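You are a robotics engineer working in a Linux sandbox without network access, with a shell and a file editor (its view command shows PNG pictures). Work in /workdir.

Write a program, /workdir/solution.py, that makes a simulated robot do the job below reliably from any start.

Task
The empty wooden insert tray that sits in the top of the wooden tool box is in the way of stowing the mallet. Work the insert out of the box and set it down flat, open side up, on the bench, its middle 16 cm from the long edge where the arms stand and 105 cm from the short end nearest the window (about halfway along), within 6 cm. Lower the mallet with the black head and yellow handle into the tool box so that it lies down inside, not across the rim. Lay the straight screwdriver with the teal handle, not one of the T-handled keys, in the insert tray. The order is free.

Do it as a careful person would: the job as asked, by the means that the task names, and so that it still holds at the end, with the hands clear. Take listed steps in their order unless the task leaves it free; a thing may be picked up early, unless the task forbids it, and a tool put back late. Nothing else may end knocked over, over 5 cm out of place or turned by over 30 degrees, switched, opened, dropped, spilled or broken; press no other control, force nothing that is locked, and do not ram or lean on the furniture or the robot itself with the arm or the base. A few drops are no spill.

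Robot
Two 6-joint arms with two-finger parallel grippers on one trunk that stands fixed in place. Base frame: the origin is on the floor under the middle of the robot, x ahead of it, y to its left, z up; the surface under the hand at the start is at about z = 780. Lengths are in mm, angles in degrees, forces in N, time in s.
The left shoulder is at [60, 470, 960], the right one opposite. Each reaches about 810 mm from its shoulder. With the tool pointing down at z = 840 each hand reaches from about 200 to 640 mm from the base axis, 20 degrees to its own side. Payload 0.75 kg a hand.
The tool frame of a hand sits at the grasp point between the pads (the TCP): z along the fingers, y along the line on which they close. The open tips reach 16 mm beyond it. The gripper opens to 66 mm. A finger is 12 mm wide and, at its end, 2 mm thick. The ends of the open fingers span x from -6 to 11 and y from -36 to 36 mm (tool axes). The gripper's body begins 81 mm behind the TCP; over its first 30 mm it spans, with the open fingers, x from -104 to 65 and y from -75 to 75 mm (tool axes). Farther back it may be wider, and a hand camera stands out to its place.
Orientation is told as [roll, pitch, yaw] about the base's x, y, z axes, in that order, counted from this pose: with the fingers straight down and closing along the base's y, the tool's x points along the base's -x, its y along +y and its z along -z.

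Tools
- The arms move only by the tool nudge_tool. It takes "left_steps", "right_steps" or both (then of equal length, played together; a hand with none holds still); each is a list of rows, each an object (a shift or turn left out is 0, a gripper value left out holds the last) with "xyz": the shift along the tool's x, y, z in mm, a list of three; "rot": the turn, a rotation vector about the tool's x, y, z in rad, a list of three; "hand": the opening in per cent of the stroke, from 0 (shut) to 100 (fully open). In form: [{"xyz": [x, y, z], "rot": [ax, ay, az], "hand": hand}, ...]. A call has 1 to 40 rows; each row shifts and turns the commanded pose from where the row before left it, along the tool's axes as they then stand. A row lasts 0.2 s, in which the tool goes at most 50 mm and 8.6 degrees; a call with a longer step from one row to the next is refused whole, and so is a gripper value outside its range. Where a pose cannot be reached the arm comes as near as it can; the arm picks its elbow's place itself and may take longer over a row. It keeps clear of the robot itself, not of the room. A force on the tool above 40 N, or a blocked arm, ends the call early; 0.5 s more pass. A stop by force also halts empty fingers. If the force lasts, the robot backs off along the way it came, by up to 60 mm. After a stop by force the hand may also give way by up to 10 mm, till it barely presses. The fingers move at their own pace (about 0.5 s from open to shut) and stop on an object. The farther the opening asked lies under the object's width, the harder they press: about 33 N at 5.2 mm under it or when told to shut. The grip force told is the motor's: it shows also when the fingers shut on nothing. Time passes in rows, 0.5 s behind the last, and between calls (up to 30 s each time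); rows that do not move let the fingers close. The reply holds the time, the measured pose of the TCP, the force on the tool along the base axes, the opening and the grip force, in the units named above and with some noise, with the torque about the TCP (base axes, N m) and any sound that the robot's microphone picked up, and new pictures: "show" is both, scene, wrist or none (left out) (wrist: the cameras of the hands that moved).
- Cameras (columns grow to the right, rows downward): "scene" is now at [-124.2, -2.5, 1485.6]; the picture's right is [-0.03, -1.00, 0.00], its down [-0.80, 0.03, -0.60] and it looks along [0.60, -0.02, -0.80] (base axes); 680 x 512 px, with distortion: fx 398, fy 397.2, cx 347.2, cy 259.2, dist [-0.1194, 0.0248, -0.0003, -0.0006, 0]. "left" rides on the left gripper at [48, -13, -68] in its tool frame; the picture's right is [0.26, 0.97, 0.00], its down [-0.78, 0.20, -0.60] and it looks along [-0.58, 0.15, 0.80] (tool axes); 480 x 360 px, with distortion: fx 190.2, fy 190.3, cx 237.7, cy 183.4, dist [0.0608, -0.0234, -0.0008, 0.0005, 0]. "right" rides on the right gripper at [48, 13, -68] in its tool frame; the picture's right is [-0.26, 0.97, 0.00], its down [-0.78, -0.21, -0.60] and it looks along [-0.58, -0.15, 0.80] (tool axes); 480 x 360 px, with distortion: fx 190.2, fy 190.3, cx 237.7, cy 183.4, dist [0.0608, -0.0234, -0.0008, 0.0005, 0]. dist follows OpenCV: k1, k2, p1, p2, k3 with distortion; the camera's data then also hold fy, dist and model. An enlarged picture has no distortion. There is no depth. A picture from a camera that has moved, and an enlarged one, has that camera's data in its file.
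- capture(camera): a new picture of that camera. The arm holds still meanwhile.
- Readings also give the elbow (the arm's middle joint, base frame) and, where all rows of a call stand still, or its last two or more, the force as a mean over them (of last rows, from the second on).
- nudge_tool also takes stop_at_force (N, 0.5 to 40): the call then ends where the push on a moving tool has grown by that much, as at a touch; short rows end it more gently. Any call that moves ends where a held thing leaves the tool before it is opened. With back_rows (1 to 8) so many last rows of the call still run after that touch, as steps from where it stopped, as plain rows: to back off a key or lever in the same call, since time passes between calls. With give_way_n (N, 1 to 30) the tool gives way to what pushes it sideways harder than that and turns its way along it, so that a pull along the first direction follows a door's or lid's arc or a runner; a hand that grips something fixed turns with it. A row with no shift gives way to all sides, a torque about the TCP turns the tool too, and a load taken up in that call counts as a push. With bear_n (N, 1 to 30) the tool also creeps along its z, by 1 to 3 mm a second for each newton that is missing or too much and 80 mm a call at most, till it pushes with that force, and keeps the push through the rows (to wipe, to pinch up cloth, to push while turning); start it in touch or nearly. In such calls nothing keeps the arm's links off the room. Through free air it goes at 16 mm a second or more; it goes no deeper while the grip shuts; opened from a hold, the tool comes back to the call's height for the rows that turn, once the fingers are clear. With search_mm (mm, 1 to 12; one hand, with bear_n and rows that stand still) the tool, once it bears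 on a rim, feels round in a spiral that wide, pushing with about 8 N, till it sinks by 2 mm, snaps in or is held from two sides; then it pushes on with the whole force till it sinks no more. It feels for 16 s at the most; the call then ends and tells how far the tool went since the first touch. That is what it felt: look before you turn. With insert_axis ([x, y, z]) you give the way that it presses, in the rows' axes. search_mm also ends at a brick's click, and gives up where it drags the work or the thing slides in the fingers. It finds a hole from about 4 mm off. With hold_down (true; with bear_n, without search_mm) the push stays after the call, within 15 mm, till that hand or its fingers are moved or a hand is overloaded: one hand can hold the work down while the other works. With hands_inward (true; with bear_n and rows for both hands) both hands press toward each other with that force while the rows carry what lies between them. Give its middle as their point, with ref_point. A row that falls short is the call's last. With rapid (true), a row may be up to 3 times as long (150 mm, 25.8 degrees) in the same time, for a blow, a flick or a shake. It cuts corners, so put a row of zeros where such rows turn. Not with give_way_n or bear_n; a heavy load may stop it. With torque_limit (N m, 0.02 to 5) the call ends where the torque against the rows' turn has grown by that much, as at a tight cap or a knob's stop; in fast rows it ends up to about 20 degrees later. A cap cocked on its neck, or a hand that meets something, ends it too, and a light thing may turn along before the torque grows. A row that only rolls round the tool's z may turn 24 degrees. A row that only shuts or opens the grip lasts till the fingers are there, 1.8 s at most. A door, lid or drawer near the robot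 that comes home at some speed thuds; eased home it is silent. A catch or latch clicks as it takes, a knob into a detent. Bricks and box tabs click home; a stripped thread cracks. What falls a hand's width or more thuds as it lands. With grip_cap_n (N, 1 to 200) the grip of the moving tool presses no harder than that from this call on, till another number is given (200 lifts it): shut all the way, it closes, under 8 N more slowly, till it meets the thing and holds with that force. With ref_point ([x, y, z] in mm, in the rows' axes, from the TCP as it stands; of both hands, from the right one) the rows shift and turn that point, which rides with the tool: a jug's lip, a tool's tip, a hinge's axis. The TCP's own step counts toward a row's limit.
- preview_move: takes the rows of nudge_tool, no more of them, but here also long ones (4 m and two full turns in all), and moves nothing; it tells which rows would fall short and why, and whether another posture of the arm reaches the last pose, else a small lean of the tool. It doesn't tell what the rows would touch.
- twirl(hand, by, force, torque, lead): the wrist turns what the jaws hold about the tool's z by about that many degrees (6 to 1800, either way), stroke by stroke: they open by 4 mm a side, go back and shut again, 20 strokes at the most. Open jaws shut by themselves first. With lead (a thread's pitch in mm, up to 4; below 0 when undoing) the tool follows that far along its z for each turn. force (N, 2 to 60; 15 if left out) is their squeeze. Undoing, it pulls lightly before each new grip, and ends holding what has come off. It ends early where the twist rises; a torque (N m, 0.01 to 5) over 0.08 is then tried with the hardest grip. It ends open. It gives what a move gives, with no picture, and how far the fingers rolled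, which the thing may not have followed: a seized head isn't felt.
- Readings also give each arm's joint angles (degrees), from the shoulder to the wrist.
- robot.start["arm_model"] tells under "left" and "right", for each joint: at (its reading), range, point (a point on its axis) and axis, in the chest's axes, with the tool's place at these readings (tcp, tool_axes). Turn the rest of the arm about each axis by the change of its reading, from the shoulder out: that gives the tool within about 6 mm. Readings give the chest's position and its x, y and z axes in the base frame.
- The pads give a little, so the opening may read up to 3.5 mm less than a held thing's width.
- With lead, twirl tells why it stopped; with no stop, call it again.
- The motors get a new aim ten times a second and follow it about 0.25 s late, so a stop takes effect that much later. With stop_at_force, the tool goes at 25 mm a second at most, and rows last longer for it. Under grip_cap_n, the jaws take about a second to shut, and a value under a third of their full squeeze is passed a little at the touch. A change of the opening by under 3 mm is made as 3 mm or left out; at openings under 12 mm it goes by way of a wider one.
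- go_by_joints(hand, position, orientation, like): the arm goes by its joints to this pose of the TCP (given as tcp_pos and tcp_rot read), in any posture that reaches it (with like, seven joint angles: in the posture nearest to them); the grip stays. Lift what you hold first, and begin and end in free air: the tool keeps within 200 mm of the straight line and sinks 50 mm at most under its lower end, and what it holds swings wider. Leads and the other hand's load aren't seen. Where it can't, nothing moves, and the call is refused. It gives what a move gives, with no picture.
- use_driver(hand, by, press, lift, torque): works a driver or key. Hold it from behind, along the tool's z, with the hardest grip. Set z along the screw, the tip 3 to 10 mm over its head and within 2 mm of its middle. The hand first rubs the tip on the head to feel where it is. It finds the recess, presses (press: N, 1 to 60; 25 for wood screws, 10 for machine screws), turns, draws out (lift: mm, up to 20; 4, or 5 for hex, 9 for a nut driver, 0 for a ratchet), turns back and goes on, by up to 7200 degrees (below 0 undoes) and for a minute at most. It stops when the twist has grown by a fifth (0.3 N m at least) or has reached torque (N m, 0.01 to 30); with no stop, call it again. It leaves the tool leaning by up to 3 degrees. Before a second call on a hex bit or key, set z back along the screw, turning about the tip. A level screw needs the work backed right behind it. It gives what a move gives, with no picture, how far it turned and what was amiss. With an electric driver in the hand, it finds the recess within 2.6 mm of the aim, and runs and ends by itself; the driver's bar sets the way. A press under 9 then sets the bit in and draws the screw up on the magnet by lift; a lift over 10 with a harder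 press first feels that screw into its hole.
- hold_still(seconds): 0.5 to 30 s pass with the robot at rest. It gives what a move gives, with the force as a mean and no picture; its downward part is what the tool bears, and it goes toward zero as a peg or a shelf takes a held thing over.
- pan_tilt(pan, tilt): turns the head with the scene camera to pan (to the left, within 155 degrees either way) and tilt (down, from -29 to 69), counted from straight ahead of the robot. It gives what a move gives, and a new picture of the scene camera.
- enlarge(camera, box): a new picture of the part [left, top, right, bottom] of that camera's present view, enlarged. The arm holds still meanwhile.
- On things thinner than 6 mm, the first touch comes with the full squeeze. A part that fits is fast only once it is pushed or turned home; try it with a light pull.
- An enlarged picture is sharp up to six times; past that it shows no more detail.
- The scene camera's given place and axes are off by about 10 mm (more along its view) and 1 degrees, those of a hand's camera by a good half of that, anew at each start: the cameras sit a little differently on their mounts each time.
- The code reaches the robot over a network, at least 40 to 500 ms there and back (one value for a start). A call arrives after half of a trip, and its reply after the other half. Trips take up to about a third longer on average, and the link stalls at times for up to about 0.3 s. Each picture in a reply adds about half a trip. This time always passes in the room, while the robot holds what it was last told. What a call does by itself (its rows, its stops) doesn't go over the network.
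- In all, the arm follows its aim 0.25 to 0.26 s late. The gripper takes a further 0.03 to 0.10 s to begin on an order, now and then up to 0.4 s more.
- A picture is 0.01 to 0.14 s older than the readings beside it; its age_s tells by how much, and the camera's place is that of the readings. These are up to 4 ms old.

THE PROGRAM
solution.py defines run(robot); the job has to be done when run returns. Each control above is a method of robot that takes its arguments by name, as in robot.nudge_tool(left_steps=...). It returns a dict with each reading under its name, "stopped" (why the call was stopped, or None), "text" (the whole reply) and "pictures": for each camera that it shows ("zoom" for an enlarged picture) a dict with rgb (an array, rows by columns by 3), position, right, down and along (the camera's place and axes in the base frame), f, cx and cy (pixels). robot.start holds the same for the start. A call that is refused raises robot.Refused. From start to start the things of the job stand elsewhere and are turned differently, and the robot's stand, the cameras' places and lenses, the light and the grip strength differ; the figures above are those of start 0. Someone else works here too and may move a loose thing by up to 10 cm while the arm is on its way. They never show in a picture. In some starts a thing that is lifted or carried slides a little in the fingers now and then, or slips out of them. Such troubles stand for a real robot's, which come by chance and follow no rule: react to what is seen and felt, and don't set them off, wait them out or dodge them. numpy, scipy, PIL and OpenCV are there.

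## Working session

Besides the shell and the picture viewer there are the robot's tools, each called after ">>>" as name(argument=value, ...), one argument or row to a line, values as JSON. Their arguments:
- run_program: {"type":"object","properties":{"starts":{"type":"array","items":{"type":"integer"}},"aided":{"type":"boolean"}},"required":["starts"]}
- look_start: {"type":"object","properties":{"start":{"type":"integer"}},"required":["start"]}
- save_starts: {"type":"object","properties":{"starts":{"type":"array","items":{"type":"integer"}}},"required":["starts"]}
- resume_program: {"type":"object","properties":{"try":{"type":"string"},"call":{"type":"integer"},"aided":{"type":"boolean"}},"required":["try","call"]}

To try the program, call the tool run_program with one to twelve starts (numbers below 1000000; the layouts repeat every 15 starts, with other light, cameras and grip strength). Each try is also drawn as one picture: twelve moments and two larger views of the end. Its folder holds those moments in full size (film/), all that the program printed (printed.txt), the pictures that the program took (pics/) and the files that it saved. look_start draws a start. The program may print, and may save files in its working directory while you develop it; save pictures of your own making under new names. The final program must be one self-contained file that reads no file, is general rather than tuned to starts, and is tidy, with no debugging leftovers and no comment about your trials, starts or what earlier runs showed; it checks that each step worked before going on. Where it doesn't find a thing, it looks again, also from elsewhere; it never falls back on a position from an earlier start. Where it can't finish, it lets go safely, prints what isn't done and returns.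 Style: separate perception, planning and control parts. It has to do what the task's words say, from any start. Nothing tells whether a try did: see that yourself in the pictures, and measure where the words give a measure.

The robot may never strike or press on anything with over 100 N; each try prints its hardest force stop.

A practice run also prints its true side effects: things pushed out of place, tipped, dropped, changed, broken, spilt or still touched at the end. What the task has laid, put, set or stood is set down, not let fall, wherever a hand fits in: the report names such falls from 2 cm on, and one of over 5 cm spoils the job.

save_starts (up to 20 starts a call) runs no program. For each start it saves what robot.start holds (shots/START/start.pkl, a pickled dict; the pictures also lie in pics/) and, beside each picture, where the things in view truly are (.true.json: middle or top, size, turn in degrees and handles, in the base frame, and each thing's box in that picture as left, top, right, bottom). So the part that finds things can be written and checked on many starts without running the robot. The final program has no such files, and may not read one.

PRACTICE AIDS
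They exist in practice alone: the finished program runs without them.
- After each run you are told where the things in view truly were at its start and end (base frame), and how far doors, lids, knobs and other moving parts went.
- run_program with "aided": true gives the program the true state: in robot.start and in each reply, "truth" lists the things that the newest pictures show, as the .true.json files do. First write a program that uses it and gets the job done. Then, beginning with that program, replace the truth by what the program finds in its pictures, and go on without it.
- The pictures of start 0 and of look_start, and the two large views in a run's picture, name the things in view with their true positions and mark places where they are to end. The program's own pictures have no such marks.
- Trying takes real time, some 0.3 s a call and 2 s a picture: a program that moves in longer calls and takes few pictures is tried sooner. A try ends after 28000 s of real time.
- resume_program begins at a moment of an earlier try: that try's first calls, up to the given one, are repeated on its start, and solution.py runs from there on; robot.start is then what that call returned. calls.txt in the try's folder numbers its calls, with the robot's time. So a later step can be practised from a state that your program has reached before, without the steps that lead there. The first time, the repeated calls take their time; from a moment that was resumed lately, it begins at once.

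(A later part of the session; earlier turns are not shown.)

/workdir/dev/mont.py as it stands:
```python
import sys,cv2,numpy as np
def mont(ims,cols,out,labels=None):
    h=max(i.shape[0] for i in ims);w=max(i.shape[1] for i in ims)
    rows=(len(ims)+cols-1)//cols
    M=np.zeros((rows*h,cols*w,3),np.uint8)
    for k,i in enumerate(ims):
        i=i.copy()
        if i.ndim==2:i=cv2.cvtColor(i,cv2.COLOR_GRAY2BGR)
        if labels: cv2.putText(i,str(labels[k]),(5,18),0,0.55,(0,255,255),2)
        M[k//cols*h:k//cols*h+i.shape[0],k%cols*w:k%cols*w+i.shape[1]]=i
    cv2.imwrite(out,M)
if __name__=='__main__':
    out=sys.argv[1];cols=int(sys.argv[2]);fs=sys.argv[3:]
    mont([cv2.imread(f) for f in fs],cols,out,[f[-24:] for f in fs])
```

```bash
cd /workdir && cat src/50_kinematics.py src/60_grasps.py
```

```text
# ----------------------------------------------------------------------------
# Planning: reach, clearance and routes
# ----------------------------------------------------------------------------

class Track:
    """Tool poses at short steps along straight legs through the given poses."""

    def __init__(self, poses, mm=20.0, degrees=8.0):
        points, turns = [poses[0].p[None]], [poses[0].R[None]]
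        for a, b in zip(poses, poses[1:]):
            spin = Rotation.from_matrix(a.R.T @ b.R).as_rotvec()
            count = int(np.ceil(max(np.linalg.norm(b.p - a.p) / mm, np.degrees(np.linalg.norm(spin)) / degrees, 1e-6)))
            shares = np.arange(1, count + 1)[:, None] / count
            points.append(a.p + shares * (b.p - a.p))
            turns.append(a.R @ Rotation.from_rotvec(shares * spin).as_matrix())
        self.p, self.R = np.concatenate(points), np.concatenate(turns)

    def poses(self):
        return [Pose(p, R) for p, R in zip(self.p, self.R)]

    def carry(self, points):
        return points @ self.R.transpose(0, 2, 1) + self.p[:, None]


class Room:
    """Tells how much room an arm has along a track: 1 is ample, 0 is touching or out of reach.

    Walls are kept clear of by everything. Fingers and load may touch the close blocks, and the rest
    of the arm may come nearer to these than to walls.
    """

    AMPLE_GAP, AMPLE_REACH, AMPLE_TRAVEL = 25.0, 30.0, 10.0
    PALM = skin(PALM_BLOCKS, 22)
    FOREARM_SHARES = np.linspace(0, 1, 11)[:, None]
    FOREARM_RADII = np.array([40, 40, 40, 40, 38, 26, 26, 26, 50, 55, 55])

    def __init__(self, model, walls, close=(), opening=STROKE, load=None):
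        self.model, self.walls, self.close = model, list(walls), list(close)
        self.soft = skin(finger_blocks(opening), 25)
        if load is not None:
            self.soft = np.concatenate([self.soft, load])

    def reach(self, track):
        _, _, spare, travel = self.model.posture(track)
        return np.minimum(spare / self.AMPLE_REACH, travel / self.AMPLE_TRAVEL)

    def gap(self, track):
        elbows, wrists, _, _ = self.model.posture(track)
        forearm = wrists[:, None] + self.FOREARM_SHARES * (elbows - wrists)[:, None]
        palm = track.carry(self.PALM)
        hand = np.concatenate([palm, track.carry(self.soft)], axis=1)
        return np.min([self.nearest(self.walls, hand), self.nearest(self.close, palm) + 12,
                       self.nearest(self.walls + self.close, forearm, self.FOREARM_RADII)], axis=0)

    @staticmethod
    def nearest(blocks, points, radii=0.0):
        gap = np.full(len(points), 100.0)
        middle = points.mean(axis=1)
        extent = np.linalg.norm(points - middle[:, None], axis=2).max(axis=1) + np.max(radii)
        for block in blocks:
            near = block.distance(middle) - extent < np.minimum(gap, 50)
            if near.any():
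                gap[near] = np.minimum(gap[near], (block.distance(points[near]) - radii).min(axis=1))
        return gap

    def ease(self, poses, wanted=-np.inf):
        """The least room on the way through the poses; an upper bound of it once it falls below wanted."""
        track = Track(poses)
        reach = min(1.0, self.reach(track).min())
        return reach if reach <= wanted else min(reach, self.gap(track).min() / self.AMPLE_GAP)


def leaning_tool(position, yaw, pitch=0.0, roll=0.0):
    """A tool pose with its x toward yaw; pitch leans the wrist that way, roll leans it sideways."""
    return Pose(position, turn(UP, yaw + 180) @ turn([1, 0, 0], roll) @ turn([0, 1, 0], -pitch) @ TOOL_DOWN)


def backed(tool, distance):
    return tool.shifted(-distance * tool.R[:, 2])


def plan_route(room, start, goal, count=90):
    """Poses from start to goal that keep clear and stay high, turning the tool mainly about the vertical."""
    rng = np.random.default_rng(1)
    ends = Track([start]), Track([goal])
    least_gap = min(10.0, *(room.gap(end)[0] - 2 for end in ends))
    least_reach = min(0.3, *(room.reach(end)[0] - 0.05 for end in ends))

    def cost(a, b):
        track = Track([a, b], 30.0, 12.0)
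        reach = room.reach(track)
        if reach.min() < least_reach:
            return np.inf
        gap = room.gap(track)
        if gap.min() < least_gap:
            return np.inf
        unease = (np.maximum(0, 1 - gap / 45) ** 2 * 12 + np.maximum(0, 1 - reach) ** 2 * 4
                  + np.clip((BENCH_Z + 200 - track.p[:, 2]) / 200, 0, 1) * 3)
        return length(a, b) * (1 + unease.mean())

    def length(a, b):
        distance, angle = a.gap(b)
        return np.hypot(distance, 1.5 * angle) + 15

    if cost(start, goal) < 1.15 * length(start, goal):
        return [start, goal]
    nodes = [start, goal]
    for _ in range(count * 12):
        base = nodes[rng.integers(2)]
        inward = (room.model.shoulder - base.p) * [1, 1, 0]
        if rng.random() < 0.4:
            position, spin = base.p + inward * rng.uniform(0, 0.3) + UP * rng.uniform(10, 200), rng.normal(0, 10)
        else:
            position = start.p + rng.random() * (goal.p - start.p) + inward * rng.uniform(0, 0.35) + rng.normal(0, 50, 3)
            position[2], spin = rng.uniform(BENCH_Z + 100, BENCH_Z + 340), rng.uniform(-180, 180)
        node = Pose(position, turn(UP, spin) @ base.R)
        if room.ease([node], 0.6) > 0.6:
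            nodes.append(node)
            if len(nodes) == count:
                break
    costs = np.array([[length(a, b) for b in nodes] for a in nodes])
    known = np.zeros(costs.shape, bool)
    for _ in range(1500):
        total, before = dijkstra(costs, indices=0, return_predecessors=True)
        if not np.isfinite(total[1]):
            return None
        path = [1]
        while path[0] != 0:
            path.insert(0, before[path[0]])
        unknown = [(i, j) for i, j in zip(path, path[1:]) if not known[i, j]]
        if not unknown:
            return [nodes[i] for i in path]
        for i, j in unknown:
            costs[i, j] = costs[j, i] = cost(nodes[i], nodes[j])
            known[i, j] = known[j, i] = True
    return None


# ----------------------------------------------------------------------------
# Planning: how to take each thing and where to put it
# ----------------------------------------------------------------------------

LEAST_EASE = 0.25
FINGER_ROOM = 62.0
BENCH_BLOCK = Block((-2000, -2000, BENCH_Z - 100), (2000, 2000, BENCH_Z))


@dataclass
class Pick:
    """A grip: the jaws come in opened so far from that distance, shut at tool and then carry the thing by shift.

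    The thing then has the pose held in the tool frame.
    """
    tool: Pose
    held: Pose
    opening: float
    distance: float
    shift: np.ndarray
    cost: float

    @property
    def ready(self):
        return backed(self.tool, self.distance)

    @property
    def carried(self):
        return self.tool.shifted(self.shift)


@dataclass
class Place:
    """Poses of the thing: above its place, and at rest."""
    above: Pose
    rest: Pose
    cost: float


def touching(tool, opening, height):
    """The tool moved up or down till its lowest fingertip is at that height."""
    return tool.shifted(UP * (height - tool.apply(fingertips(opening))[:, 2].min()))


def tray_picks(scene):
    """Pinches on the middle of a wall, with the tool leaning along that wall."""
    tray = scene.poses["tray"]
    rise = max(45.0, BENCH_Z + BOX_HEIGHT + 28 - tray.p[2]) if scene.tray_seated else 45.0
    for side, flip, pitch in itertools.product(range(4), (0, 180), range(-35, 36, 5)):
        middle = direction(90 * side) * (TRAY_HALF[side % 2] - TRAY_WALL / 2)
        tool = touching(leaning_tool(middle, 90 * side + 90 + flip, pitch), 0, TRAY_WALL + 1.5)
        pinch = tool.p + tool.R[:, 2] * (tool.p[2] - 17) / -tool.R[2, 2] + 3 * tool.R[:, 0]
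        tool = tool.shifted((middle - pinch) * [1, 1, 0])
        cost = 0.004 * abs(pitch) + 0.03 * (side % 2 == 0) + 0.05 * (tray.R @ tool.R[:, 0] @ (1, 0, 0) > 0.5)
        yield Pick(tray @ tool, tool.inverse(), 40.0, 55.0, rise * UP, cost)


def tray_slide(scene):
    """How far the seated tray must slide along the ledges to leave finger room at the end that faces its goal."""
    box = scene.poses["box"]
    toward = np.sign(box.local(scene.tray_goal)[1])
    room = BOX_INNER[1] - TRAY_HALF[1] - toward * box.local(scene.poses["tray"].p)[1]
    return -toward * max(FINGER_ROOM - room, 0.0) * box.R[:, 1]


def tray_pulls(scene):
    for pick in tray_picks(scene):
        yield replace(pick, shift=tray_slide(scene))


def tray_places(scene, held):
    """Near the goal, and leaving the fingers room beside a screwdriver that lies close."""
    goal, yaw = scene.tray_goal, scene.bench.yaw
    offsets = [(x, y) for x in (-24, -12, 0, 12, 24) for y in (-24, -12, 0, 12, 24) if np.hypot(x, y) < 36]
    for (x, y), quarter in itertools.product(offsets, range(4)):
        rest = Pose(goal + scene.bench.R @ (x, y, 0), turn(UP, yaw + 90 * quarter))
        cost = (np.hypot(x, y) / 60) ** 2 + 0.1 * abs(wrap(rest.yaw - scene.poses["tray"].yaw)) / 90
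        if "screwdriver" in scene.poses and not scene.lies_in("screwdriver", "tray"):
            cost += 0.01 * max(0.0, 60 - TRAY_BLOCKS[0].placed(rest).distance(scene.poses["screwdriver"].p))
        yield Place(rest.shifted(60 * UP), rest, cost)


def mallet_picks(scene, rolls=(0,)):
    """Pinches on the shaft near the mallet's balance point."""
    mallet = scene.poses["mallet"]
    floor = mallet.p[2] - HEAD_RADIUS
    for along, flip, pitch, roll in itertools.product((58, 68, 80), (0, 180), range(-35, 36, 5), rolls):
        opening = 46.0 if roll else 62.0
        tool = mallet @ backed(leaning_tool((along, 0, 0), flip, pitch, roll), -2.0)
        tool = backed(tool, max(0.0, floor + 3 - tool.apply(fingertips(opening))[:, 2].min()) / -tool.R[2, 2])
        cost = 0.004 * abs(pitch) + 0.007 * abs(along - 58) + 0.004 * abs(roll)
        yield Pick(tool, tool.inverse() @ mallet, opening, 75.0, 40.0 * UP, cost)


def far_mallet_picks(scene):
    """Grips that lean sideways too: they reach farther, but don't fit into the box."""
    return mallet_picks(scene, (0, -15, 15, -25, 25, -35, 35))


def mallet_places(scene, held):
    """Lengthwise in the box; where the reach is short the head dips in first."""
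    box = scene.poses["box"]
    middle = (CAP[1] - HEAD_RADIUS) / 2
    for end, shift, across, dip, skew in itertools.product((90, -90), (0, 8, -8), (0, -10), (0, 10, 20, 30), (0, -6, 6)):
        head = direction(end) * shift + (across, 0, 0) - direction(end + skew) * middle
        rest = box @ lying_mallet(head[0], head[1], end + skew, BOX_FLOOR)
        above = Pose(rest.p, rest.R @ turn([0, 1, 0], -dip - MALLET_DROOP))
        above.p[2] = box.p[2] + BOX_HEIGHT + HEAD_RADIUS + 25
        yield Place(above, rest, 0.004 * (abs(shift) + abs(across) + dip + 2 * abs(skew)))


def mallet_rests(scene, held):
    """Places on the bench along the end of the box that is nearest the mallet, for taking it anew."""
    box, mallet = scene.poses["box"], scene.poses["mallet"]
    side = np.sign(box.local(mallet.p)[1])
    for x, y, yaw in itertools.product((60, 100, 140), (125, 145), (0, 180)):
        head = box.apply((x, side * (BOX_HALF[1] + y), 0)) - direction(box.yaw + yaw) * 60
        rest = lying_mallet(head[0], head[1], box.yaw + yaw)
        yield Place(rest.shifted(45 * UP), rest, 0.002 * (abs(x - 100) + y + abs(wrap(rest.yaw - mallet.yaw))))


def driver_picks(scene):
    """Pinches on the handle; jaws that come in askew turn the screwdriver as they shut."""
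    driver = scene.poses["screwdriver"]
    floor = driver.p[2] - HANDLE[2]
    for along, flip, pitch, roll, skew in itertools.product(
            (6, -18, 22), (0, 180), range(-40, 41, 10), (0, -10, 10, -18, 18), (0, -15, 15, -30, 30)):
        point = driver.apply((along, 0, 0))
        opening = 46.0 if roll == 0 else 36.0
        tool = touching(leaning_tool(point, driver.yaw + flip + skew, pitch, roll), opening, floor + 1)
        pinch = tool.p + tool.R[:, 2] * (tool.p[2] - point[2]) / -tool.R[2, 2] + 3 * tool.R[:, 0]
        tool = tool.shifted((point - pinch) * [1, 1, 0])
        turned = Pose(point - direction(driver.yaw + skew) * along, turn(UP, driver.yaw + skew))
        cost = 0.003 * abs(pitch) + 0.0009 * roll ** 2 + 0.00025 * skew ** 2 + 0.004 * abs(along - 6)
        yield Pick(tool, tool.inverse() @ turned, opening, 60.0, 40.0 * UP, cost)


def driver_places(scene, held):
    tray = scene.poses["tray"]
    middle = (BLADE[1] + HANDLE[0]) / 2
    for yaw, shift in itertools.product(range(0, 360, 15), (0, 15, -15)):
        origin = direction(yaw) * (shift - middle)
        rest = tray @ lying_driver(origin[0], origin[1], yaw, TRAY_WALL)
        yield Place(rest.shifted(50 * UP), rest, 0.003 * abs(shift) + 0.001 * abs(wrap(yaw - 45, 90)))


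class Planner:
    """Chooses grips, places, viewpoints and routes for one arm."""

    def __init__(self, model, scene):
        self.model, self.scene = model, scene

    def surroundings(self, name, at):
        """Splits what surrounds a thing at a place into walls, and surfaces that it may rest on."""
        walls, close = list(STAND_BLOCKS), [BENCH_BLOCK]
        for other, pose in self.scene.poses.items():
            if other != name:
                blocks = placed(SHAPES[other], pose)
                if other in ("box", "tray") and self.scene.holds(other, at.p):
                    close.append(blocks.pop(0))
                walls += blocks
        return walls, close

    @staticmethod
    def load(name, held):
        return held.apply(skin(SHAPES[name], 25))

    def pick_ease(self, name, pick, wanted):
        walls, close = self.surroundings(name, self.scene.poses[name])
        close += placed(SHAPES[name], self.scene.poses[name])
        return Room(self.model, walls, close, pick.opening).ease([pick.ready, pick.tool, pick.carried], wanted)

    def best_place(self, name, held, places, limit=np.inf, near=None):
        """The place with the lowest price, and that price; lack of room counts toward it."""
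        best, load, grip = None, self.load(name, held), held.inverse()
        rooms = {}
        for place in sorted(places(self.scene, held), key=lambda place: place.cost):
            cost = place.cost + (0.0 if near is None else 0.001 * sum(near.gap(place.above @ grip)))
            if cost >= limit:
                continue
            key = tuple(self.scene.holds(case, place.rest.p) for case in ("box", "tray"))
            if key not in rooms:
                rooms[key] = Room(self.model, *self.surroundings(name, place.rest), 40.0, load)
            wanted = max(LEAST_EASE, 1 + cost - limit)
            ease = rooms[key].ease([place.above @ grip, place.rest @ grip], wanted)
            if ease > wanted:
                best, limit = place, cost + 1 - ease
        return best, limit

    def best_pick(self, name, picks, places=None, near=None):
        """The grip that best serves both taking the thing and putting it in one of the places, and its price."""
        options = []
        reach_only = Room(self.model, [])
        for pick in picks(self.scene):
            reach = min(1.0, reach_only.reach(Track([pick.ready, pick.tool, pick.carried], 100.0)).min())
            cost = pick.cost + (0.0 if near is None else 0.002 * sum(near.gap(pick.ready)))
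            if reach > LEAST_EASE:
                options.append((cost + 1 - reach, cost, pick))
        best, limit, tried = None, np.inf, 0
        for bound, cost, pick in sorted(options, key=lambda option: option[0]):
            if bound >= limit or tried > (15 if best else 60):
                break
            ease = self.pick_ease(name, pick, max(LEAST_EASE, 1 + cost - limit))
            price = cost + 1 - ease
            if ease <= LEAST_EASE or price >= limit:
                continue
            tried += 1
            place, extra = self.best_place(name, pick.held, places, limit - price) if places else (True, 0.0)
            if place:
                best, limit = pick, price + extra
        return best, limit

    def route(self, start, goal, opening, name=None, held=None):
        """A way between two tool poses; name and held tell what is carried."""
        walls = STAND_BLOCKS + [BENCH_BLOCK] + self.scene.blocks(name)
        return plan_route(Room(self.model, walls, (), opening, held and self.load(name, held)), start, goal)

    def viewpoint(self, view, points):
        """The tool pose from which the hand's camera, which took that view, sees the points best, and its worth."""
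        room, blocks = Room(self.model, STAND_BLOCKS + self.scene.blocks()), self.scene.blocks()
        camera = copy.copy(view)
        camera.screens = placed(finger_blocks(STROKE), self.model.camera.inverse())
        best, most = None, 0.0
        for way, reach, height, spin, pitch in itertools.product(
                range(-60, 61, 15), (300, 400, 480, 550), (200, 280), (-60, 0, 60, 140, -140), (0, 20)):
            position = self.model.shoulder * [1, 1, 0] + direction(way) * reach + (BENCH_Z + height) * UP
            tool = leaning_tool(position, way + 180, pitch) @ Pose.flat(0, 0, 0, spin)
            if room.reach(Track([tool]))[0] < 0.8:
                continue
            camera.pose = tool @ self.model.camera
            closeness = np.minimum(1, 300 / np.linalg.norm(points - camera.pose.p, axis=1)) ** 2
            worth = (closeness * camera.shows(points, blocks, 15)).sum() * (1 - 0.001 * abs(spin))
            if worth > most and room.gap(Track([tool]))[0] > 50:
                best, most = tool, worth
        return best, most
```

```bash
cd /workdir && cat src/30_camera.py src/32_cases.py
```

```text
# ----------------------------------------------------------------------------
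# Perception: pictures and edge fitting
# ----------------------------------------------------------------------------

def told_pose(picture):
    axes = np.column_stack([picture["right"], picture["down"], picture["along"]])
    return Pose(picture["position"], Rotation.from_matrix(axes).as_matrix())


class View:
    """A picture with its lens, the pose of its camera and the robot's parts that hide things in it."""

    def __init__(self, picture, pose, screens=()):
        self.rgb = np.ascontiguousarray(picture["rgb"])
        self.pose = pose
        self.focal = np.array([picture["f"], picture.get("fy", picture["f"])], float)
        self.centre = np.array([picture["cx"], picture["cy"]], float)
        self.dist = np.array(picture.get("dist", np.zeros(5)), float)
        self.size = np.array(self.rgb.shape[1::-1])
        self.screens = placed(screens, pose.inverse())
        self.shade = np.log(cv2.GaussianBlur(self.rgb.astype(np.float32), (0, 0), 0.7) + 12.0)

    @cached_property
    def paints(self):
        """How yellow, how dark and how teal each pixel is, in steps that the eye would just call clear."""
        r, g, b = self.shade.transpose(2, 0, 1)
        yellow = np.maximum(g - b - 1.3 * np.abs(r - g), 0)
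        teal = np.maximum(g - r - 1.5 * np.maximum(b - g, 0) - np.maximum(g - b - 0.1, 0), 0)
        return np.dstack([yellow / 0.1, -(r + g + b) / 0.9, teal / 0.1]).astype(np.float32)

    def pixels(self, q):
        """Pixels of points given in the camera's frame."""
        n = q[..., :2] / np.maximum(q[..., 2:], 1e-3)
        r2 = np.minimum((n ** 2).sum(-1, keepdims=True), 2.8)
        k1, k2, p1, p2, _ = self.dist
        x, y = np.clip(n[..., :1], -2, 2), np.clip(n[..., 1:], -2, 2)
        skew = np.concatenate([2 * p1 * x * y + p2 * (r2 + 2 * x * x), p1 * (r2 + 2 * y * y) + 2 * p2 * x * y], -1)
        return (n * (1 + k1 * r2 + k2 * r2 ** 2) + skew) * self.focal + self.centre

    def project(self, points):
        return self.pixels(self.pose.local(points))

    def rays(self, pixels):
        """Rays through the pixels, in the camera's frame and of depth one."""
        n = (pixels - self.centre) / self.focal
        ones = np.ones(n.shape[:-1] + (1,))
        for _ in range(6):
            n = n + (pixels - self.pixels(np.concatenate([n, ones], -1))) / self.focal
        return np.concatenate([n, ones], -1)

    def on_level(self, pixels, z):
        """Where the rays through the pixels meet a level plane."""
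        rays = self.rays(np.asarray(pixels, float)) @ self.pose.R.T
        return self.pose.p + rays * (z - self.pose.p[2]) / np.minimum(rays[..., 2:], -1e-3)

    def obstacles(self, blocks):
        return self.screens + placed(blocks, self.pose.inverse())

    def shows(self, points, blocks=(), border=3):
        """Whether points lie in the picture with neither the robot nor the blocks before them."""
        q = self.pose.local(points)
        uv = self.pixels(q)
        inside = (q[..., 2] > 10) & (uv >= border).all(-1) & (uv <= self.size - 1 - border).all(-1)
        return inside & (first_entry(self.obstacles(blocks), np.zeros(3), q) >= 1)

    def sight(self, blocks, step=3):
        """For each pixel, the depth at which the robot or one of the blocks begins; zero at the border."""
        grid = np.dstack(np.meshgrid(*(np.arange(0, n, step) + step // 2 for n in self.size))).astype(float)
        depth = np.minimum(first_entry(self.obstacles(blocks), np.zeros(3), self.rays(grid)), 1e4).astype(np.float32)
        depth = cv2.resize(depth, None, fx=step, fy=step, interpolation=cv2.INTER_NEAREST)
        depth = cv2.erode(depth[:self.size[1], :self.size[0]], np.ones((3, 3), np.uint8))
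        depth[[0, -1]], depth[:, [0, -1]] = 0, 0
        return depth

    def within(self, sight, q, uv):
        """Whether points, given in the camera's frame and as pixels, lie before what bounds the sight."""
        at = np.clip(uv + 0.5, 0, self.size - 1).astype(int)
        return (q[..., 2] > 10) & (q[..., 2] < sight[at[..., 1], at[..., 0]])

    def sample(self, image, uv):
        flat = np.clip(uv, -1e4, 1e4).reshape(-1, uv.shape[-2], 2).astype(np.float32)
        out = cv2.remap(image, flat[..., 0], flat[..., 1], cv2.INTER_LINEAR, borderMode=cv2.BORDER_REPLICATE)
        return out.reshape(uv.shape[:-1] + image.shape[2:])


def edge_pieces(edges, length):
    """Cuts edges into pieces, each given by seven points along it."""
    pieces = []
    for a, b in np.array(edges, float):
        count = max(1, round(np.linalg.norm(b - a) / length))
        shares = (np.arange(count)[:, None] + np.linspace(0.08, 0.92, 7)) / count
        pieces.append(a + shares[..., None] * (b - a))
    return np.concatenate(pieces)


def edge_candidates(view, uv, normals, reach, keep=7):
    """Offsets and strengths of the colour steps that run parallel to each projected piece."""
    offsets = np.arange(-reach, reach + 0.25, 0.5)
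    strips = view.sample(view.shade, uv[:, :, None] + offsets[:, None] * normals[:, None, None])
    slopes = np.gradient(strips, 0.5, axis=2)
    profile = np.linalg.norm(np.median(slopes, axis=1), axis=-1) / np.sqrt(3)
    inner = profile[:, 1:-1]
    peaks = np.where((inner >= profile[:, :-2]) & (inner > profile[:, 2:]), inner, 0.0)
    best = np.argsort(-peaks, axis=1)[:, :keep]
    left, top, right = (np.take_along_axis(profile, best + i, 1) for i in range(3))
    place = offsets[best + 1] + 0.25 * (left - right) / np.minimum(left - 2 * top + right, -1e-9)
    height = np.take_along_axis(peaks, best, 1)
    return np.where(height > 0, place, 1e3), height ** 2 / (height ** 2 + 0.035 ** 2)


def piece_normals(uv):
    return unit(uv[:, -1] - uv[:, 0]) @ np.array([[0, 1.0], [-1, 0]])


def edge_support(view, pieces):
    """From 0 to 1, how clear an edge lies right on each piece."""
    uv = view.project(pieces)
    place, strength = edge_candidates(view, uv, piece_normals(uv), 4, 3)
    return (strength * np.exp(-0.5 * (place / 1.2) ** 2)).max(axis=1)


def fit_edges(measures, sigma, starts=150):
    """Finds the parameters, zero beforehand give or take sigma, that lay model edges onto picture edges.

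    measures holds (view, locate) pairs; locate(parameters) gives the visible pieces in the camera's frame.
    Returns the parameters, the share of the pieces that found an edge, and the parameters' covariance.
    """
    sigma = np.asarray(sigma, float)
    size = len(sigma)
    rng = np.random.default_rng(0)
    best = np.zeros(size)
    for widths, count in (((8, 6, 4, 3, 2.5, 2, 1.5, 1.5), starts), ((3, 2.5, 2, 1.5, 1.2, 1.2), starts // 4), ((1.2, 1.0, 1.0, 1.0), 1)):
        parts = []
        for view, locate in measures:
            uv = view.pixels(locate(best * sigma))
            normals = piece_normals(uv)
            moved = [view.pixels(locate((best + 0.02 * e) * sigma)[:, 3]) - uv[:, 3] for e in np.eye(size)]
            slope = np.einsum("kmi,mi->mk", np.array(moved), normals) / 0.02
            spread = np.median(np.linalg.norm(slope, axis=1))
            reach = int(np.clip(3 * spread + 5, 8, 70)) if count == starts else 10
            parts.append((slope, *edge_candidates(view, uv, normals, reach, 12)))
        slope, place, strength = (np.concatenate(part) for part in zip(*parts))
        scatter = 1.0 if count == starts else min(1.0, 3.0 / np.median(np.linalg.norm(slope, axis=1)))
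        steps = rng.normal(size=(count, size)) * scatter
        steps[0] = 0
        for width in widths:
            miss = place - (steps @ slope.T)[..., None]
            pull = strength * np.exp(-0.5 * (miss / width) ** 2)
            pick = pull.argmax(axis=2)[..., None]
            support = np.take_along_axis(pull, pick, 2)[..., 0]
            weight = support / max(width, 1.0) ** 2
            normal = np.einsum("nm,mi,mj->nij", weight, slope, slope, optimize=True) + np.eye(size)
            right = (weight * np.take_along_axis(miss, pick, 2)[..., 0]) @ slope - (best + steps)
            steps = steps + np.linalg.solve(normal, right[..., None])[..., 0]
        winner = np.argmax(support.sum(axis=1) - 0.25 * ((best + steps) ** 2).sum(axis=1))
        best = best + steps[winner]
    return best * sigma, float(support[winner].mean()), np.linalg.inv(normal[winner]) * np.outer(sigma, sigma)


def visible_pieces(view, pieces, pose, blocks):
    """The pieces of a thing's edges that show in a view; blocks are what may hide them."""
    points = pose.apply(pieces)
    uv = view.project(points)
    seen = view.shows(points, [block.grown(-0.4) for block in blocks]).all(axis=1)
    return pieces[seen & (np.linalg.norm(uv[:, -1] - uv[:, 0], axis=1) > 4)]


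# ----------------------------------------------------------------------------
# Perception: the bench, the box and the tray
# ----------------------------------------------------------------------------

GOOD_FIT = 0.55
BOX_PIECES, TRAY_PIECES = edge_pieces(BOX_EDGES, 40), edge_pieces(TRAY_EDGES, 30)
INSIDE_PIECES = edge_pieces(BOX_INSIDE_EDGES, 25)
WORK_MIDDLE, WORK_RADIUS = np.array([450.0, 0.0]), 620.0


def find_rectangles(views, z, half, blocks, middle, radius, yaws, step, count):
    """The likeliest places (x, y, yaw) of a level rectangle whose middle is within radius of the given one."""
    n = int((radius + np.hypot(*half)) / step) + 2
    ticks = np.arange(-n, n + 1) * step
    points = np.dstack([*np.meshgrid(middle[0] + ticks, middle[1] + ticks), np.full((len(ticks),) * 2, z)])
    tensor, cover = np.zeros(points.shape, np.float32), np.zeros(points.shape[:2], np.float32)
    for view in views:
        q = view.pose.local(points)
        uv = view.pixels(q)
        seen = cv2.erode(view.within(view.sight(blocks), q, uv).astype(np.float32), np.ones((3, 3), np.uint8))
        flat = view.sample(view.shade, uv)
        gx, gy = (cv2.Sobel(flat, cv2.CV_32F, *order, scale=0.125) for order in ((1, 0), (0, 1)))
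        tensor += np.dstack([(gx * gx).mean(-1), (gx * gy).mean(-1), (gy * gy).mean(-1)]) * seen[..., None]
        cover += seen
    tensor /= np.maximum(cover, 1)[..., None]
    hx, hy = (int(round(h / step)) for h in half)
    found = []
    for yaw in yaws:
        c, s = np.cos(np.radians(yaw)), np.sin(np.radians(yaw))
        across_x, across_y = (tensor @ np.float32(w) for w in ((c * c, 2 * c * s, s * s), (s * s, -2 * c * s, c * c)))
        lean = (across_x - across_y) / (across_x + across_y + 0.04 ** 2)
        lean = cv2.warpAffine(lean, cv2.getRotationMatrix2D((n, n), float(yaw), 1), lean.shape)
        ends = cv2.dilate(cv2.boxFilter(lean, -1, (1, 2 * hy + 1), normalize=False), np.ones((1, 3), np.uint8))
        sides = cv2.dilate(cv2.boxFilter(-lean, -1, (2 * hx + 1, 1), normalize=False), np.ones((3, 1), np.uint8))
        score = sum(np.roll(ends, k * hx, 1) + np.roll(sides, k * hy, 0) for k in (-1, 1))
        score[np.hypot(*np.meshgrid(ticks, ticks)) > radius] = -np.inf
        for _ in range(count):
            row, column = np.unravel_index(score.argmax(), score.shape)
            found.append((score[row, column], *(middle + turn(UP, yaw)[:2, :2] @ ticks[[column, row]]), yaw))
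            score[max(row - 2, 0):row + 3, max(column - 2, 0):column + 3] = -np.inf
    best = []
    for _, x, y, yaw in sorted(found, reverse=True):
        if all(np.hypot(x - u, y - v) > 2.5 * step or abs(wrap(yaw - w, 180)) > 6 for u, v, w in best):
            best.append((x, y, yaw))
    return best[:count]


def fit_case(views, pieces, blocks, others, guess, sigma, starts=150):
    """Fits a thing's edges; sigma tells how far it may be shifted and turned from the guess, in its own frame.

    Returns the pose and the share of the edges that were found, which is None if too little is in sight.
    """
    sigma = np.array(sigma, float)
    free = np.eye(6)[sigma > 0]
    pose, score = guess, None
    for scale in (1.0, 0.3):
        around = pose
        shown = [(view, visible_pieces(view, pieces, around, others + placed(blocks, around))) for view in views]
        if sum(len(seen) for _, seen in shown) < 10:
            return pose, None
        measures = [(view, lambda x, v=view, p=seen: (v.pose.inverse() @ around @ Pose.small(x @ free)).apply(p))
                    for view, seen in shown if len(seen)]
        x, score, _ = fit_edges(measures, sigma[sigma > 0] * scale, starts)
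        pose = around @ Pose.small(x @ free)
    return pose, score


def best_fit(fits, least=GOOD_FIT):
    """The pose of the best of some fits, if it is good."""
    pose, score = max(fits, key=lambda fit: fit[1] or 0.0, default=(None, None))
    return pose if score and score > least else None


def find_bench(views, others):
    """The bench's frame: at its corner on the arms' side and at the window end, x across it, y along it."""
    half = np.array(BENCH_SIZE) / 2
    middle = np.array([half[0] + 200, 0.0])
    pieces = edge_pieces(BENCH_EDGES, 60)
    slab = [Block((*-half, -BENCH_SLAB), (*half, 0))]
    guesses = find_rectangles(views, BENCH_Z, half, others, middle, 600.0, np.arange(-8, 8.1, 1), 8.0, 4)
    pose = best_fit([fit_case(views, pieces, slab, others, Pose.flat(x, y, BENCH_Z, yaw), (10, 10, 0, 0, 0, 0.7))
                     for x, y, yaw in guesses], 0.35)
    return pose and pose @ Pose((*-half, 0))


def box_guesses(views):
    rim = np.array(BOX_HALF) - BOX_WALL / 2
    found = find_rectangles(views, BENCH_Z + BOX_HEIGHT, rim, [], WORK_MIDDLE, WORK_RADIUS, np.arange(-90, 90, 3), 6.0, 6)
    return [Pose.flat(x, y, BENCH_Z, yaw) for x, y, yaw in found]


def tray_guesses(views, others):
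    rim = np.array(TRAY_HALF) - TRAY_WALL / 2
    found = find_rectangles(views, BENCH_Z + TRAY_HEIGHT, rim, others, WORK_MIDDLE, WORK_RADIUS, np.arange(-90, 90, 4), 5.0, 8)
    return [Pose.flat(x, y, BENCH_Z, yaw) for x, y, yaw in found]


def seated_tray(box, along):
    return box @ Pose((0, along, LEDGE_TOP))


def find_seated_tray(views, box):
    """Slides the tray along the ledges to where it best explains what shows inside the box; None if it is empty."""
    travel = BOX_INNER[1] - TRAY_HALF[1]
    options = [seated_tray(box, along) for along in np.linspace(-travel, travel, 61)] + [None]
    ends = TRAY_PIECES[np.abs(TRAY_PIECES[:, 0, 1] - TRAY_PIECES[:, -1, 1]) < 1]
    walls = placed(BOX_BLOCKS, box)

    def evidence(tray):
        blocks = walls + (placed(TRAY_BLOCKS, tray) if tray else [])
        total = 0.0
        for view, (pose, pieces) in itertools.product(views, [(box, INSIDE_PIECES)] + ([(tray, ends)] if tray else [])):
            seen = visible_pieces(view, pieces, pose, blocks)
            total += (edge_support(view, pose.apply(seen)) - 0.45).sum() if len(seen) else 0.0
        return total

    return max(options, key=evidence)
```

```bash
cd /workdir && cat src/34_tools.py src/36_observer.py dev/lib.py
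```

```text
# ----------------------------------------------------------------------------
# Perception: the mallet and the screwdriver
# ----------------------------------------------------------------------------

YELLOW, DARK, TEAL = range(3)


class Silhouette:
    """Spots along the outline of a thing made of painted rods, where its paint should stand out from what is beside it.

    Each rod is (start, end, radius, paint, the ends that stand free).
    """

    def __init__(self, rods):
        rows = []
        for start, end, radius, paint, free_ends in rods:
            start, end = np.array(start, float), np.array(end, float)
            axis, count = unit(end - start), max(1, round(np.linalg.norm(end - start) / 12))
            for share, side, gap in itertools.product((np.arange(count) + 0.5) / count, (-1, 1), (0.25, 0.7)):
                rows.append((*(start + share * (end - start)), *axis, side * radius, 0, side, 0, gap * radius, paint))
            for (way, point), side, gap in itertools.product(((-1, start), (1, end)), (-0.4, 0.4), (0.3, 0.7, 1.3)):
                bulge = way * radius * (way in free_ends)
                rows.append((*point, *axis, side * radius, bulge, 0, way, gap * min(radius, 12), paint))
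        rows = np.array(rows)
        self.centres, self.axes, self.paint = rows[:, :3], rows[:, 3:6], rows[:, 11].astype(int)
        self.side, self.bulge, self.out_side, self.out_along, self.gap = rows[:, 6:11].T[..., None]

    def contrasts(self, view, sight, positions, turns):
        """For each pose and spot, how well the paint stands out (-1 to 1), and whether the spot is in sight."""
        turns = (view.pose.R.T @ turns).transpose(0, 2, 1)
        centres, axes = self.centres @ turns + view.pose.local(positions)[:, None], self.axes @ turns
        rays = unit(centres)
        across = np.cross(axes, rays)
        sine = np.linalg.norm(across, axis=-1, keepdims=True) + 1e-6
        across /= sine
        slant = np.minimum(np.sqrt(np.maximum(1 - sine ** 2, 0)) / sine, 1.5)
        edge = centres + self.side * across + self.bulge * slant * axes
        outward = (self.out_side * across + self.out_along * axes) * np.maximum(self.gap, 1.5 * centres[..., 2:] / view.focal[0])
        values, seen = [], True
        for q in (edge - outward, edge + outward):
            uv = view.pixels(q)
            seen = seen & view.within(sight, q, uv)
            values.append(view.sample(view.paints, uv)[:, np.arange(len(self.paint)), self.paint])
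        step = values[0] - values[1]
        return step / (0.8 + np.abs(step)), seen

    def scores(self, sights, positions, turns):
        """From 0 to 1, how well the thing shows at each pose in some (view, sight) pairs."""
        total, count = 0.0, 0.25 * len(self.paint)
        for view, sight in sights:
            contrast, seen = self.contrasts(view, sight, positions, turns)
            total, count = total + (contrast * seen).sum(axis=1), count + seen.sum(axis=1)
        return total / count

    def share_seen(self, sights, pose):
        return np.any([self.contrasts(*pair, pose.p[None], pose.R[None])[1] for pair in sights], axis=0).mean()

    def fit(self, sights, frame, offset, sigma, rounds=6, count=160):
        """Shifts and turns the frame along its own axes, by about sigma, till the thing at that offset shows best."""
        rng = np.random.default_rng(0)
        sigma = np.array(sigma, float)
        mean, spread = np.zeros(6), np.diag((sigma > 0) * 1.0)
        for _ in range(rounds):
            steps = mean + rng.normal(size=(count, 6)) @ spread.T * (sigma > 0)
            steps[0] = mean
            turns = frame.R @ Rotation.from_rotvec(np.radians((steps * sigma)[:, 3:])).as_matrix()
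            scores = self.scores(sights, frame.apply((steps * sigma)[:, :3]) + turns @ offset.p, turns @ offset.R)
            best = steps[np.argsort(0.003 * (steps ** 2).sum(axis=1) - scores)[:count // 8]]
            mean, spread = best.mean(axis=0), 1.2 * np.linalg.cholesky(np.cov(best.T) + 1e-3 * np.eye(6))
        pose = frame @ Pose.small(mean * sigma) @ offset
        return pose, float(self.scores(sights, pose.p[None], pose.R[None])[0])


def along_x(part, paint, free_ends=()):
    return (part[0], 0, 0), (part[1], 0, 0), part[2], paint, free_ends


class ToolFinder:
    """Finds a tool that lies level, starting from the spots that have the paint of its handle."""

    def __init__(self, rods, lying):
        self.whole, self.handle, self.lying = Silhouette(rods), Silhouette(rods[:1]), lying
        start, end, self.radius, self.paint, _ = rods[0]
        self.span = start[0], end[0]
        self.middle = Pose((np.mean(self.span), 0, 0))

    def seeds(self, view, sight, z, count=30):
        """Points on a level, a handle's width apart, that are richest in the handle's paint."""
        ticks = np.arange(-WORK_RADIUS - 150, WORK_RADIUS + 150, 3.0)
        points = np.dstack([*np.meshgrid(WORK_MIDDLE[0] + ticks, WORK_MIDDLE[1] + ticks), np.full((len(ticks),) * 2, z)])
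        q = view.pose.local(points)
        uv = view.pixels(q)
        paint = np.tanh(0.4 * view.sample(view.paints, uv)[..., self.paint]) * view.within(sight, q, uv)
        rich = cv2.GaussianBlur(paint, (0, 0), self.radius / 6) - cv2.GaussianBlur(paint, (0, 0), self.radius / 1.2)
        seeds = []
        while len(seeds) < count and rich.max() > 0.06:
            row, column = np.unravel_index(rich.argmax(), rich.shape)
            seeds.append(points[row, column])
            cv2.circle(rich, (int(column), int(row)), 11, 0.0, -1)
        return np.reshape(seeds, (-1, 3))

    def guesses(self, sights, floor):
        """Rough poses, the likeliest first."""
        level = self.lying(0, 0, 0, floor)
        seeds = np.concatenate([self.seeds(*pair, (level @ self.middle).p[2]) for pair in sights])
        yaws = np.arange(0, 180, 6.0)
        spins = np.array([turn(UP, yaw) @ level.R for yaw in yaws])
        options = []
        for seed in seeds:
            yaw = yaws[self.handle.scores(sights, seed - spins @ self.middle.p, spins).argmax()]
            poses = [self.lying(*(seed - direction(way) * along)[:2], way, floor)
                     for way in (yaw, yaw + 180) for along in np.arange(*self.span, 8.0)]
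            scores = self.whole.scores(sights, np.array([p.p for p in poses]), np.array([p.R for p in poses]))
            options.append((scores.max(), poses[scores.argmax()]))
        return [pose for score, pose in sorted(options, key=lambda option: -option[0]) if score > 0.1]

    def refit(self, sights, pose, floor, spread=6.0):
        pose = self.lying(*pose.p[:2], pose.yaw, floor)
        frame = Pose.flat(*(pose @ self.middle).p, pose.yaw)
        return self.whole.fit(sights, frame, frame.inverse() @ pose, (1.5 * spread, spread, 0, 0, 0, 0.7 * spread))

    def search(self, sights, floor, count):
        """Up to count different (pose, score) pairs, the best first."""
        found = []
        for guess in self.guesses(sights, floor):
            if len(found) < count and all((guess @ self.middle).gap(pose @ self.middle)[0] > 30 for pose, _ in found):
                found.append(self.refit(sights, guess, floor))
        return sorted(found, key=lambda fit: -fit[1])


MALLET_FINDER = ToolFinder([along_x(SHAFT, YELLOW), along_x(GRIP, DARK), along_x(CAP, YELLOW, (1,)),
                            ((0, -HEAD_HALF, 0), (0, HEAD_HALF, 0), HEAD_RADIUS, DARK, (-1, 1))], lying_mallet)
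DRIVER_FINDER = ToolFinder([along_x(HANDLE, TEAL, (-1, 1))], lying_driver)


def shaft_evidence(sights, pose, start, way):
    """From 0 to 1, how clearly a thin rod runs from a point of a handle in about that way; None if out of sight."""
    best = None
    offsets = np.arange(-9, 9.1, 0.75)
    for (view, sight), swing in itertools.product(sights, np.arange(-9, 9.1, 1.5)):
        line = Pose(start, turn(UP, way + swing))
        points = (pose @ line).apply(np.dstack([*np.meshgrid(np.arange(14, 76, 2.0), offsets), np.zeros((len(offsets), 31))]))
        q = view.pose.local(points)
        uv = view.pixels(q)
        seen = view.within(sight, q, uv).all(axis=0)
        if seen.sum() < 12:
            continue
        strip = view.sample(view.shade, uv)[:, seen].mean(axis=-1)
        bend = np.abs(strip[3:-3] - (strip[:-6] + strip[6:]) / 2)
        sign = np.median(strip[3:-3] - (strip[:-6] + strip[6:]) / 2, axis=1)
        value = np.minimum(np.abs(sign), np.percentile(bend, 30, axis=1))[np.abs(offsets[3:-3]) < 4].max()
        best = max(best or 0.0, float(value ** 2 / (value ** 2 + 0.05 ** 2)))
    return best


# ----------------------------------------------------------------------------
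# Perception: keeping the scene and the cameras' errors up to date
# ----------------------------------------------------------------------------

HEAD_ERROR = (10, 10, 20, 1, 1, 1)
MOUNT_ERROR = (4, 4, 4, 0.5, 0.5, 0.5)
HAND_ERROR, HAND_DRIFT = (8, 8, 8, 3, 3, 3), (3, 3, 3, 1.5, 1.5, 1.5)
LYING_DRIFT = (6, 6, 0, 0, 0, 2)
CLEAR_MALLET, CLEAR_HANDLE, CLEAR_BLADE = 0.36, 0.36, 0.45


class Observer:
    """Turns the robot's replies into views, and views into the poses of the things."""

    def __init__(self, models, scene):
        self.models, self.scene = models, scene
        self.head_error = Pose()

    def view(self, reply, camera):
        screens = list(STAND_BLOCKS)
        for side, model in self.models.items():
            screens += model.fingers(reply) + (model.links(reply) if side != camera else [])
        picture = reply["pictures"][camera]
        if camera == "scene":
            return View(picture, told_pose(picture) @ self.head_error, screens)
        return View(picture, self.models[camera].tool(reply) @ self.models[camera].camera, screens)

    def enlarged(self, view, picture):
        """The view of an enlarged part of a view of the head's camera."""
        told = view.pose @ self.head_error.inverse()
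        return View(picture, view.pose @ told.inverse() @ told_pose(picture), placed(view.screens, view.pose))

    def landmarks(self, view, held=()):
        """The edges of the box and the tray that show in a view."""
        blocks = self.scene.blocks() + list(held)
        return np.concatenate([visible_pieces(view, self.scene.poses[name].apply(pieces), Pose(), blocks)
                               for name, pieces in (("box", BOX_PIECES), ("tray", TRAY_PIECES)) if name in self.scene.poses])

    def calibrate_mount(self, side, replies):
        """Finds where a hand's camera sits by its pictures of the fingers."""
        model = self.models[side]
        measures = [(self.view(reply, side),
                     lambda x, p=edge_pieces(finger_edges(side, model.opening(reply)), 8): model.camera.nudged(x).local(p))
                    for reply in replies]
        x, score, _ = fit_edges(measures, MOUNT_ERROR, 300)
        if score > GOOD_FIT:
            model.camera = model.camera.nudged(x)

    def calibrate_hand(self, side, reply, sigma=HAND_DRIFT, held=()):
        """Finds where a hand truly is by what its camera sees of the box and the tray; tells whether it could."""
        model, view = self.models[side], self.view(reply, side)
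        tool, pieces = model.tool(reply), self.landmarks(view, held)
        if len(pieces) < 12:
            return False
        x, score, _ = fit_edges([(view, lambda x: (tool @ Pose.small(x) @ model.camera).local(pieces))], sigma, 400)
        if score > GOOD_FIT:
            model.correct(reply, tool @ Pose.small(x))
        return score > GOOD_FIT

    def calibrate_head(self, reply, box_sigma):
        """Fits the error of the head's camera along with the box's pose; returns how well the edges fit."""
        view, box = self.view(reply, "scene"), self.scene.poses["box"]
        pieces = box.local(self.landmarks(view))
        if len(pieces) < 30:
            return 0.0

        def moved(x):
            return box @ Pose.flat(x[6], x[7], 0, x[8])

        x, score, _ = fit_edges([(view, lambda x: (view.pose @ Pose.small(x)).local(moved(x).apply(pieces)))],
                                (*HEAD_ERROR, *box_sigma), 400)
        self.head_error = self.head_error @ Pose.small(x)
        self.move_box(moved(x))
        return score

    def calibrate(self, reply, start):
        """Finds the box in a reply's head picture, and by it the errors of that camera and of the hands."""
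        trials = []
        for guess in box_guesses([self.view(reply, "scene")]):
            self.head_error, self.scene.poses = Pose(), {"box": guess}
            trials.append((self.calibrate_head(reply, (15, 15, 2)), self.head_error, self.scene.poses))
        score, self.head_error, self.scene.poses = max(trials, key=lambda trial: trial[0])
        if score < 0.45:
            self.head_error, self.scene.poses = Pose(), {}
            return False
        self.locate_tray([self.view(reply, "scene")])
        self.calibrate_head(reply, (5, 5, 0.5))
        offsets = [self.models[side].offset for side in SIDES if self.calibrate_hand(side, start, HAND_ERROR)]
        if offsets:
            shift = np.sum(offsets, axis=0) / (len(offsets) + 0.2) * [1, 1, 0]
            self.move_box(self.scene.poses["box"].shifted(-shift))
            self.calibrate_head(reply, (0.1, 0.1, 0.5))
            for model in self.models.values():
                model.offset = np.zeros(3)
                self.calibrate_hand(model.side, start, HAND_DRIFT)
        return True

    def move_box(self, box):
        """Gives the box a new pose; what lies in it goes along."""
        motion = box @ self.scene.poses["box"].inverse()
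        inside = [name for name, pose in self.scene.poses.items() if self.scene.holds("box", pose.p)]
        for name in inside:
            self.scene.poses[name] = motion @ self.scene.poses[name]

    def locate(self, name, views, held=()):
        """Brings a thing's pose up to date; tells whether it was seen. Held blocks may hide parts of it."""
        method = {"box": self.locate_box, "tray": self.locate_tray, "mallet": self.locate_mallet,
                  "screwdriver": self.locate_screwdriver}[name]
        return method(views, list(held))

    def locate_box(self, views, held=()):
        def fit(guess, sigma):
            self.move_box(guess)
            return fit_case(views, BOX_PIECES, BOX_BLOCKS, self.scene.blocks("box") + list(held), guess, sigma)

        known = self.scene.poses["box"]
        box = best_fit([fit(known, LYING_DRIFT)], 0.62) or best_fit(
            [fit(guess, (12, 12, 0, 0, 0, 2)) for guess in [known] + box_guesses(views)], 0.5)
        self.move_box(box or known)
        return box is not None

    def locate_tray(self, views, held=()):
        others = self.scene.blocks("tray") + list(held)

        def fit(guesses, sigma=LYING_DRIFT, least=GOOD_FIT):
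            return best_fit([fit_case(views, TRAY_PIECES, TRAY_BLOCKS, others, guess, sigma) for guess in guesses if guess], least)

        tray = None
        if "tray" in self.scene.poses and not self.scene.tray_seated:
            tray = fit([self.scene.poses["tray"]])
        tray = (tray or fit([find_seated_tray(views, self.scene.poses["box"])], (1, 3, 0, 0, 0, 0.4), 0.45)
                or fit(tray_guesses(views, others)))
        if tray:
            self.scene.poses["tray"] = tray
        return tray is not None

    def sights(self, name, views, held=()):
        blocks = [block.grown(1.5) for block in self.scene.blocks(name) + list(held)]
        return [(view, view.sight(blocks)) for view in views]

    def candidates(self, finder, name, sights, count):
        """Poses that a tool may have, each on the floor under it, with their scores."""
        rough = [self.scene.poses[name]] if name in self.scene.poses else []
        floors = [BENCH_Z] + ([self.scene.poses["tray"].p[2] + TRAY_WALL] if self.scene.tray_seated else [])
        for floor in floors:
            rough += [pose for pose, _ in finder.search(sights, floor, count)]
        return [finder.refit(sights, pose, self.scene.floor_under((pose @ finder.middle).p), 4.0) for pose in rough]

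    def locate_mallet(self, views, held=()):
        fits = self.candidates(MALLET_FINDER, "mallet", self.sights("mallet", views, held), 2)
        mallet = best_fit(fits, CLEAR_MALLET)
        if mallet:
            self.scene.poses["mallet"] = mallet
        return mallet is not None

    def teal_handles(self, views, held=()):
        """The poses of the different teal handles in sight, the clearest first, and the sights they were found in."""
        sights, handles = self.sights("screwdriver", views, held), []
        for pose, score in sorted(self.candidates(DRIVER_FINDER, "screwdriver", sights, 4), key=lambda fit: -fit[1]):
            if score > CLEAR_HANDLE and all(pose.gap(other)[0] > 25 for other in handles):
                handles.append(pose)
        return handles, sights

    def locate_screwdriver(self, views, held=()):
        """A screwdriver's blade goes on in line with its handle; a key's shaft stands square to it."""
        handles, sights = self.teal_handles(views, held)
        known = self.scene.poses.get("screwdriver")
        options = []
        for handle in handles:
            across = max(shaft_evidence(sights, handle, direction(way) * 5, way) or 0.0 for way in (90, -90))
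            for pose in (handle, handle @ Pose.flat(0, 0, 0, 180)):
                blade = shaft_evidence(sights, pose, (BLADE[0], 0, -2), 0)
                as_known = known is not None and pose.gap(known)[0] < 20 and pose.gap(known)[1] < 25
                if as_known:
                    blade = max(0.3, CLEAR_BLADE + 0.1 if blade is None else blade) + 0.2
                options.append((pose, (blade or 0.0) - across))
        driver = best_fit(options, CLEAR_BLADE - 0.15)
        if driver:
            self.scene.poses["screwdriver"] = driver
        return driver is not None

    def held_pose(self, name, views, tool, held):
        """Where a held thing is in the tool frame, starting from where it is thought to be; None if it doesn't show."""
        if name == "tray":
            pose, score = fit_case(views, TRAY_PIECES, TRAY_BLOCKS, self.scene.blocks(name), tool @ held, (6, 4, 6, 3, 4, 1.5), 300)
            return tool.inverse() @ pose if score and score > 0.45 else None
        finder, least = (MALLET_FINDER, CLEAR_MALLET) if name == "mallet" else (DRIVER_FINDER, CLEAR_HANDLE)
        sights = self.sights(name, views)
        grip = Pose(tool.p, (tool @ held).R)
        pose = best_fit([finder.whole.fit(sights, grip, grip.inverse() @ tool @ held, np.array([8, 1.5, 3, 3, 4, 1.5]) * wide, 9)
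                         for wide in (1, 3)], 0.7 * least)
        return pose and tool.inverse() @ pose


import glob,pickle,sys,json
sys.path.insert(0,'/workdir/dev')
from mont import mont
_src=''.join(open(f).read() for f in sorted(glob.glob('/workdir/src/*.py')))
open('/tmp/all_src.py','w').write(_src)
exec(compile(_src,'/tmp/all_src.py','exec'))
np.set_printoptions(precision=1,suppress=True,linewidth=200)
def bgr(a): return np.ascontiguousarray(a[...,::-1])
def draw(view,sets,scale=1,gain=1.0):
    im=cv2.resize(bgr(np.clip(view.rgb*gain,0,255).astype(np.uint8)),None,fx=scale,fy=scale,interpolation=cv2.INTER_CUBIC)
    for pts,col in sets:
        for u,v in (view.project(np.reshape(pts,(-1,3)))+0.5)*scale-0.5:
            if abs(u)<5000 and abs(v)<5000: cv2.circle(im,(int(round(u)),int(round(v))),0 if scale<2 else 1,col,-1)
    return im
def truth_of(things,T=None):
    T={} if T is None else T
    for t in things:
        if 'centre' in t or t['name']=='stone workbench':T[t['name']]=t
    return T
def shot_truth(i):
    T={}
    for c in ['scene','left','right']: truth_of(json.load(open(f'/workdir/shots/{i}/pics/000_{c}.true.json'))['things'],T)
    return T
def true_scene(T):
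    s=Scene();b=T['wooden tool box'];t=T['tool tray']
    s.poses['box']=Pose.flat(*b['centre'][:2],780,b['yaw']+90)@Pose((-7,0,0));s.poses['tray']=Pose.flat(*t['centre'][:2],t['centre'][2]-14,t['yaw']+90)
    if 'rubber mallet' in T:
        m=T['rubber mallet'];c=np.array(m['centre'])+direction(m['yaw'])*130.5;s.poses['mallet']=lying_mallet(c[0],c[1],m['yaw']+180,m['foot_top_z'][0])
    if 'teal screwdriver' in T:
        m=T['teal screwdriver'];c=np.array(m['centre'])-direction(m['yaw'])*42.5;s.poses['screwdriver']=lying_driver(c[0],c[1],m['yaw'],m['foot_top_z'][0])
    w=T['stone workbench']['top'];s.bench=Pose.flat(w[0]-610,w[1]-1060,780,0)
    return s
def desc(tool):
    z=tool.R[:,2];return f"{tool.p} xyaw {heading(tool.R[:,0]):.0f} tilt {np.degrees(np.arccos(-z[2])):.0f} to {heading(-z):.0f}"
def observer(start,scene=None): return Observer({h:ArmModel(start,h) for h in SIDES},scene or Scene())
def raw_view(rep,start,c): return observer(start).view(rep,c)
def true_view(rep,start,c,s):
    v=raw_view(rep,start,c);org=read_pose(rep,c) if c!='scene' else v.pose;rel=org.inverse()@v.pose
    pieces=np.concatenate([s.poses['box'].apply(BOX_PIECES),s.poses['tray'].apply(TRAY_PIECES)])
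    vis=visible_pieces(v,pieces,Pose(),s.blocks('mallet','screwdriver'))
    if len(vis)<15: return None
    x,sc,cov=fit_edges([(v,lambda x:(org@Pose.small(x)@rel).local(vis))],[8,8,8,3,3,3] if c!='scene' else [10,10,20,1,1,1],400)
    v.pose=org@Pose.small(x)@rel;v.x=x
    return v if sc>.55 else None
```

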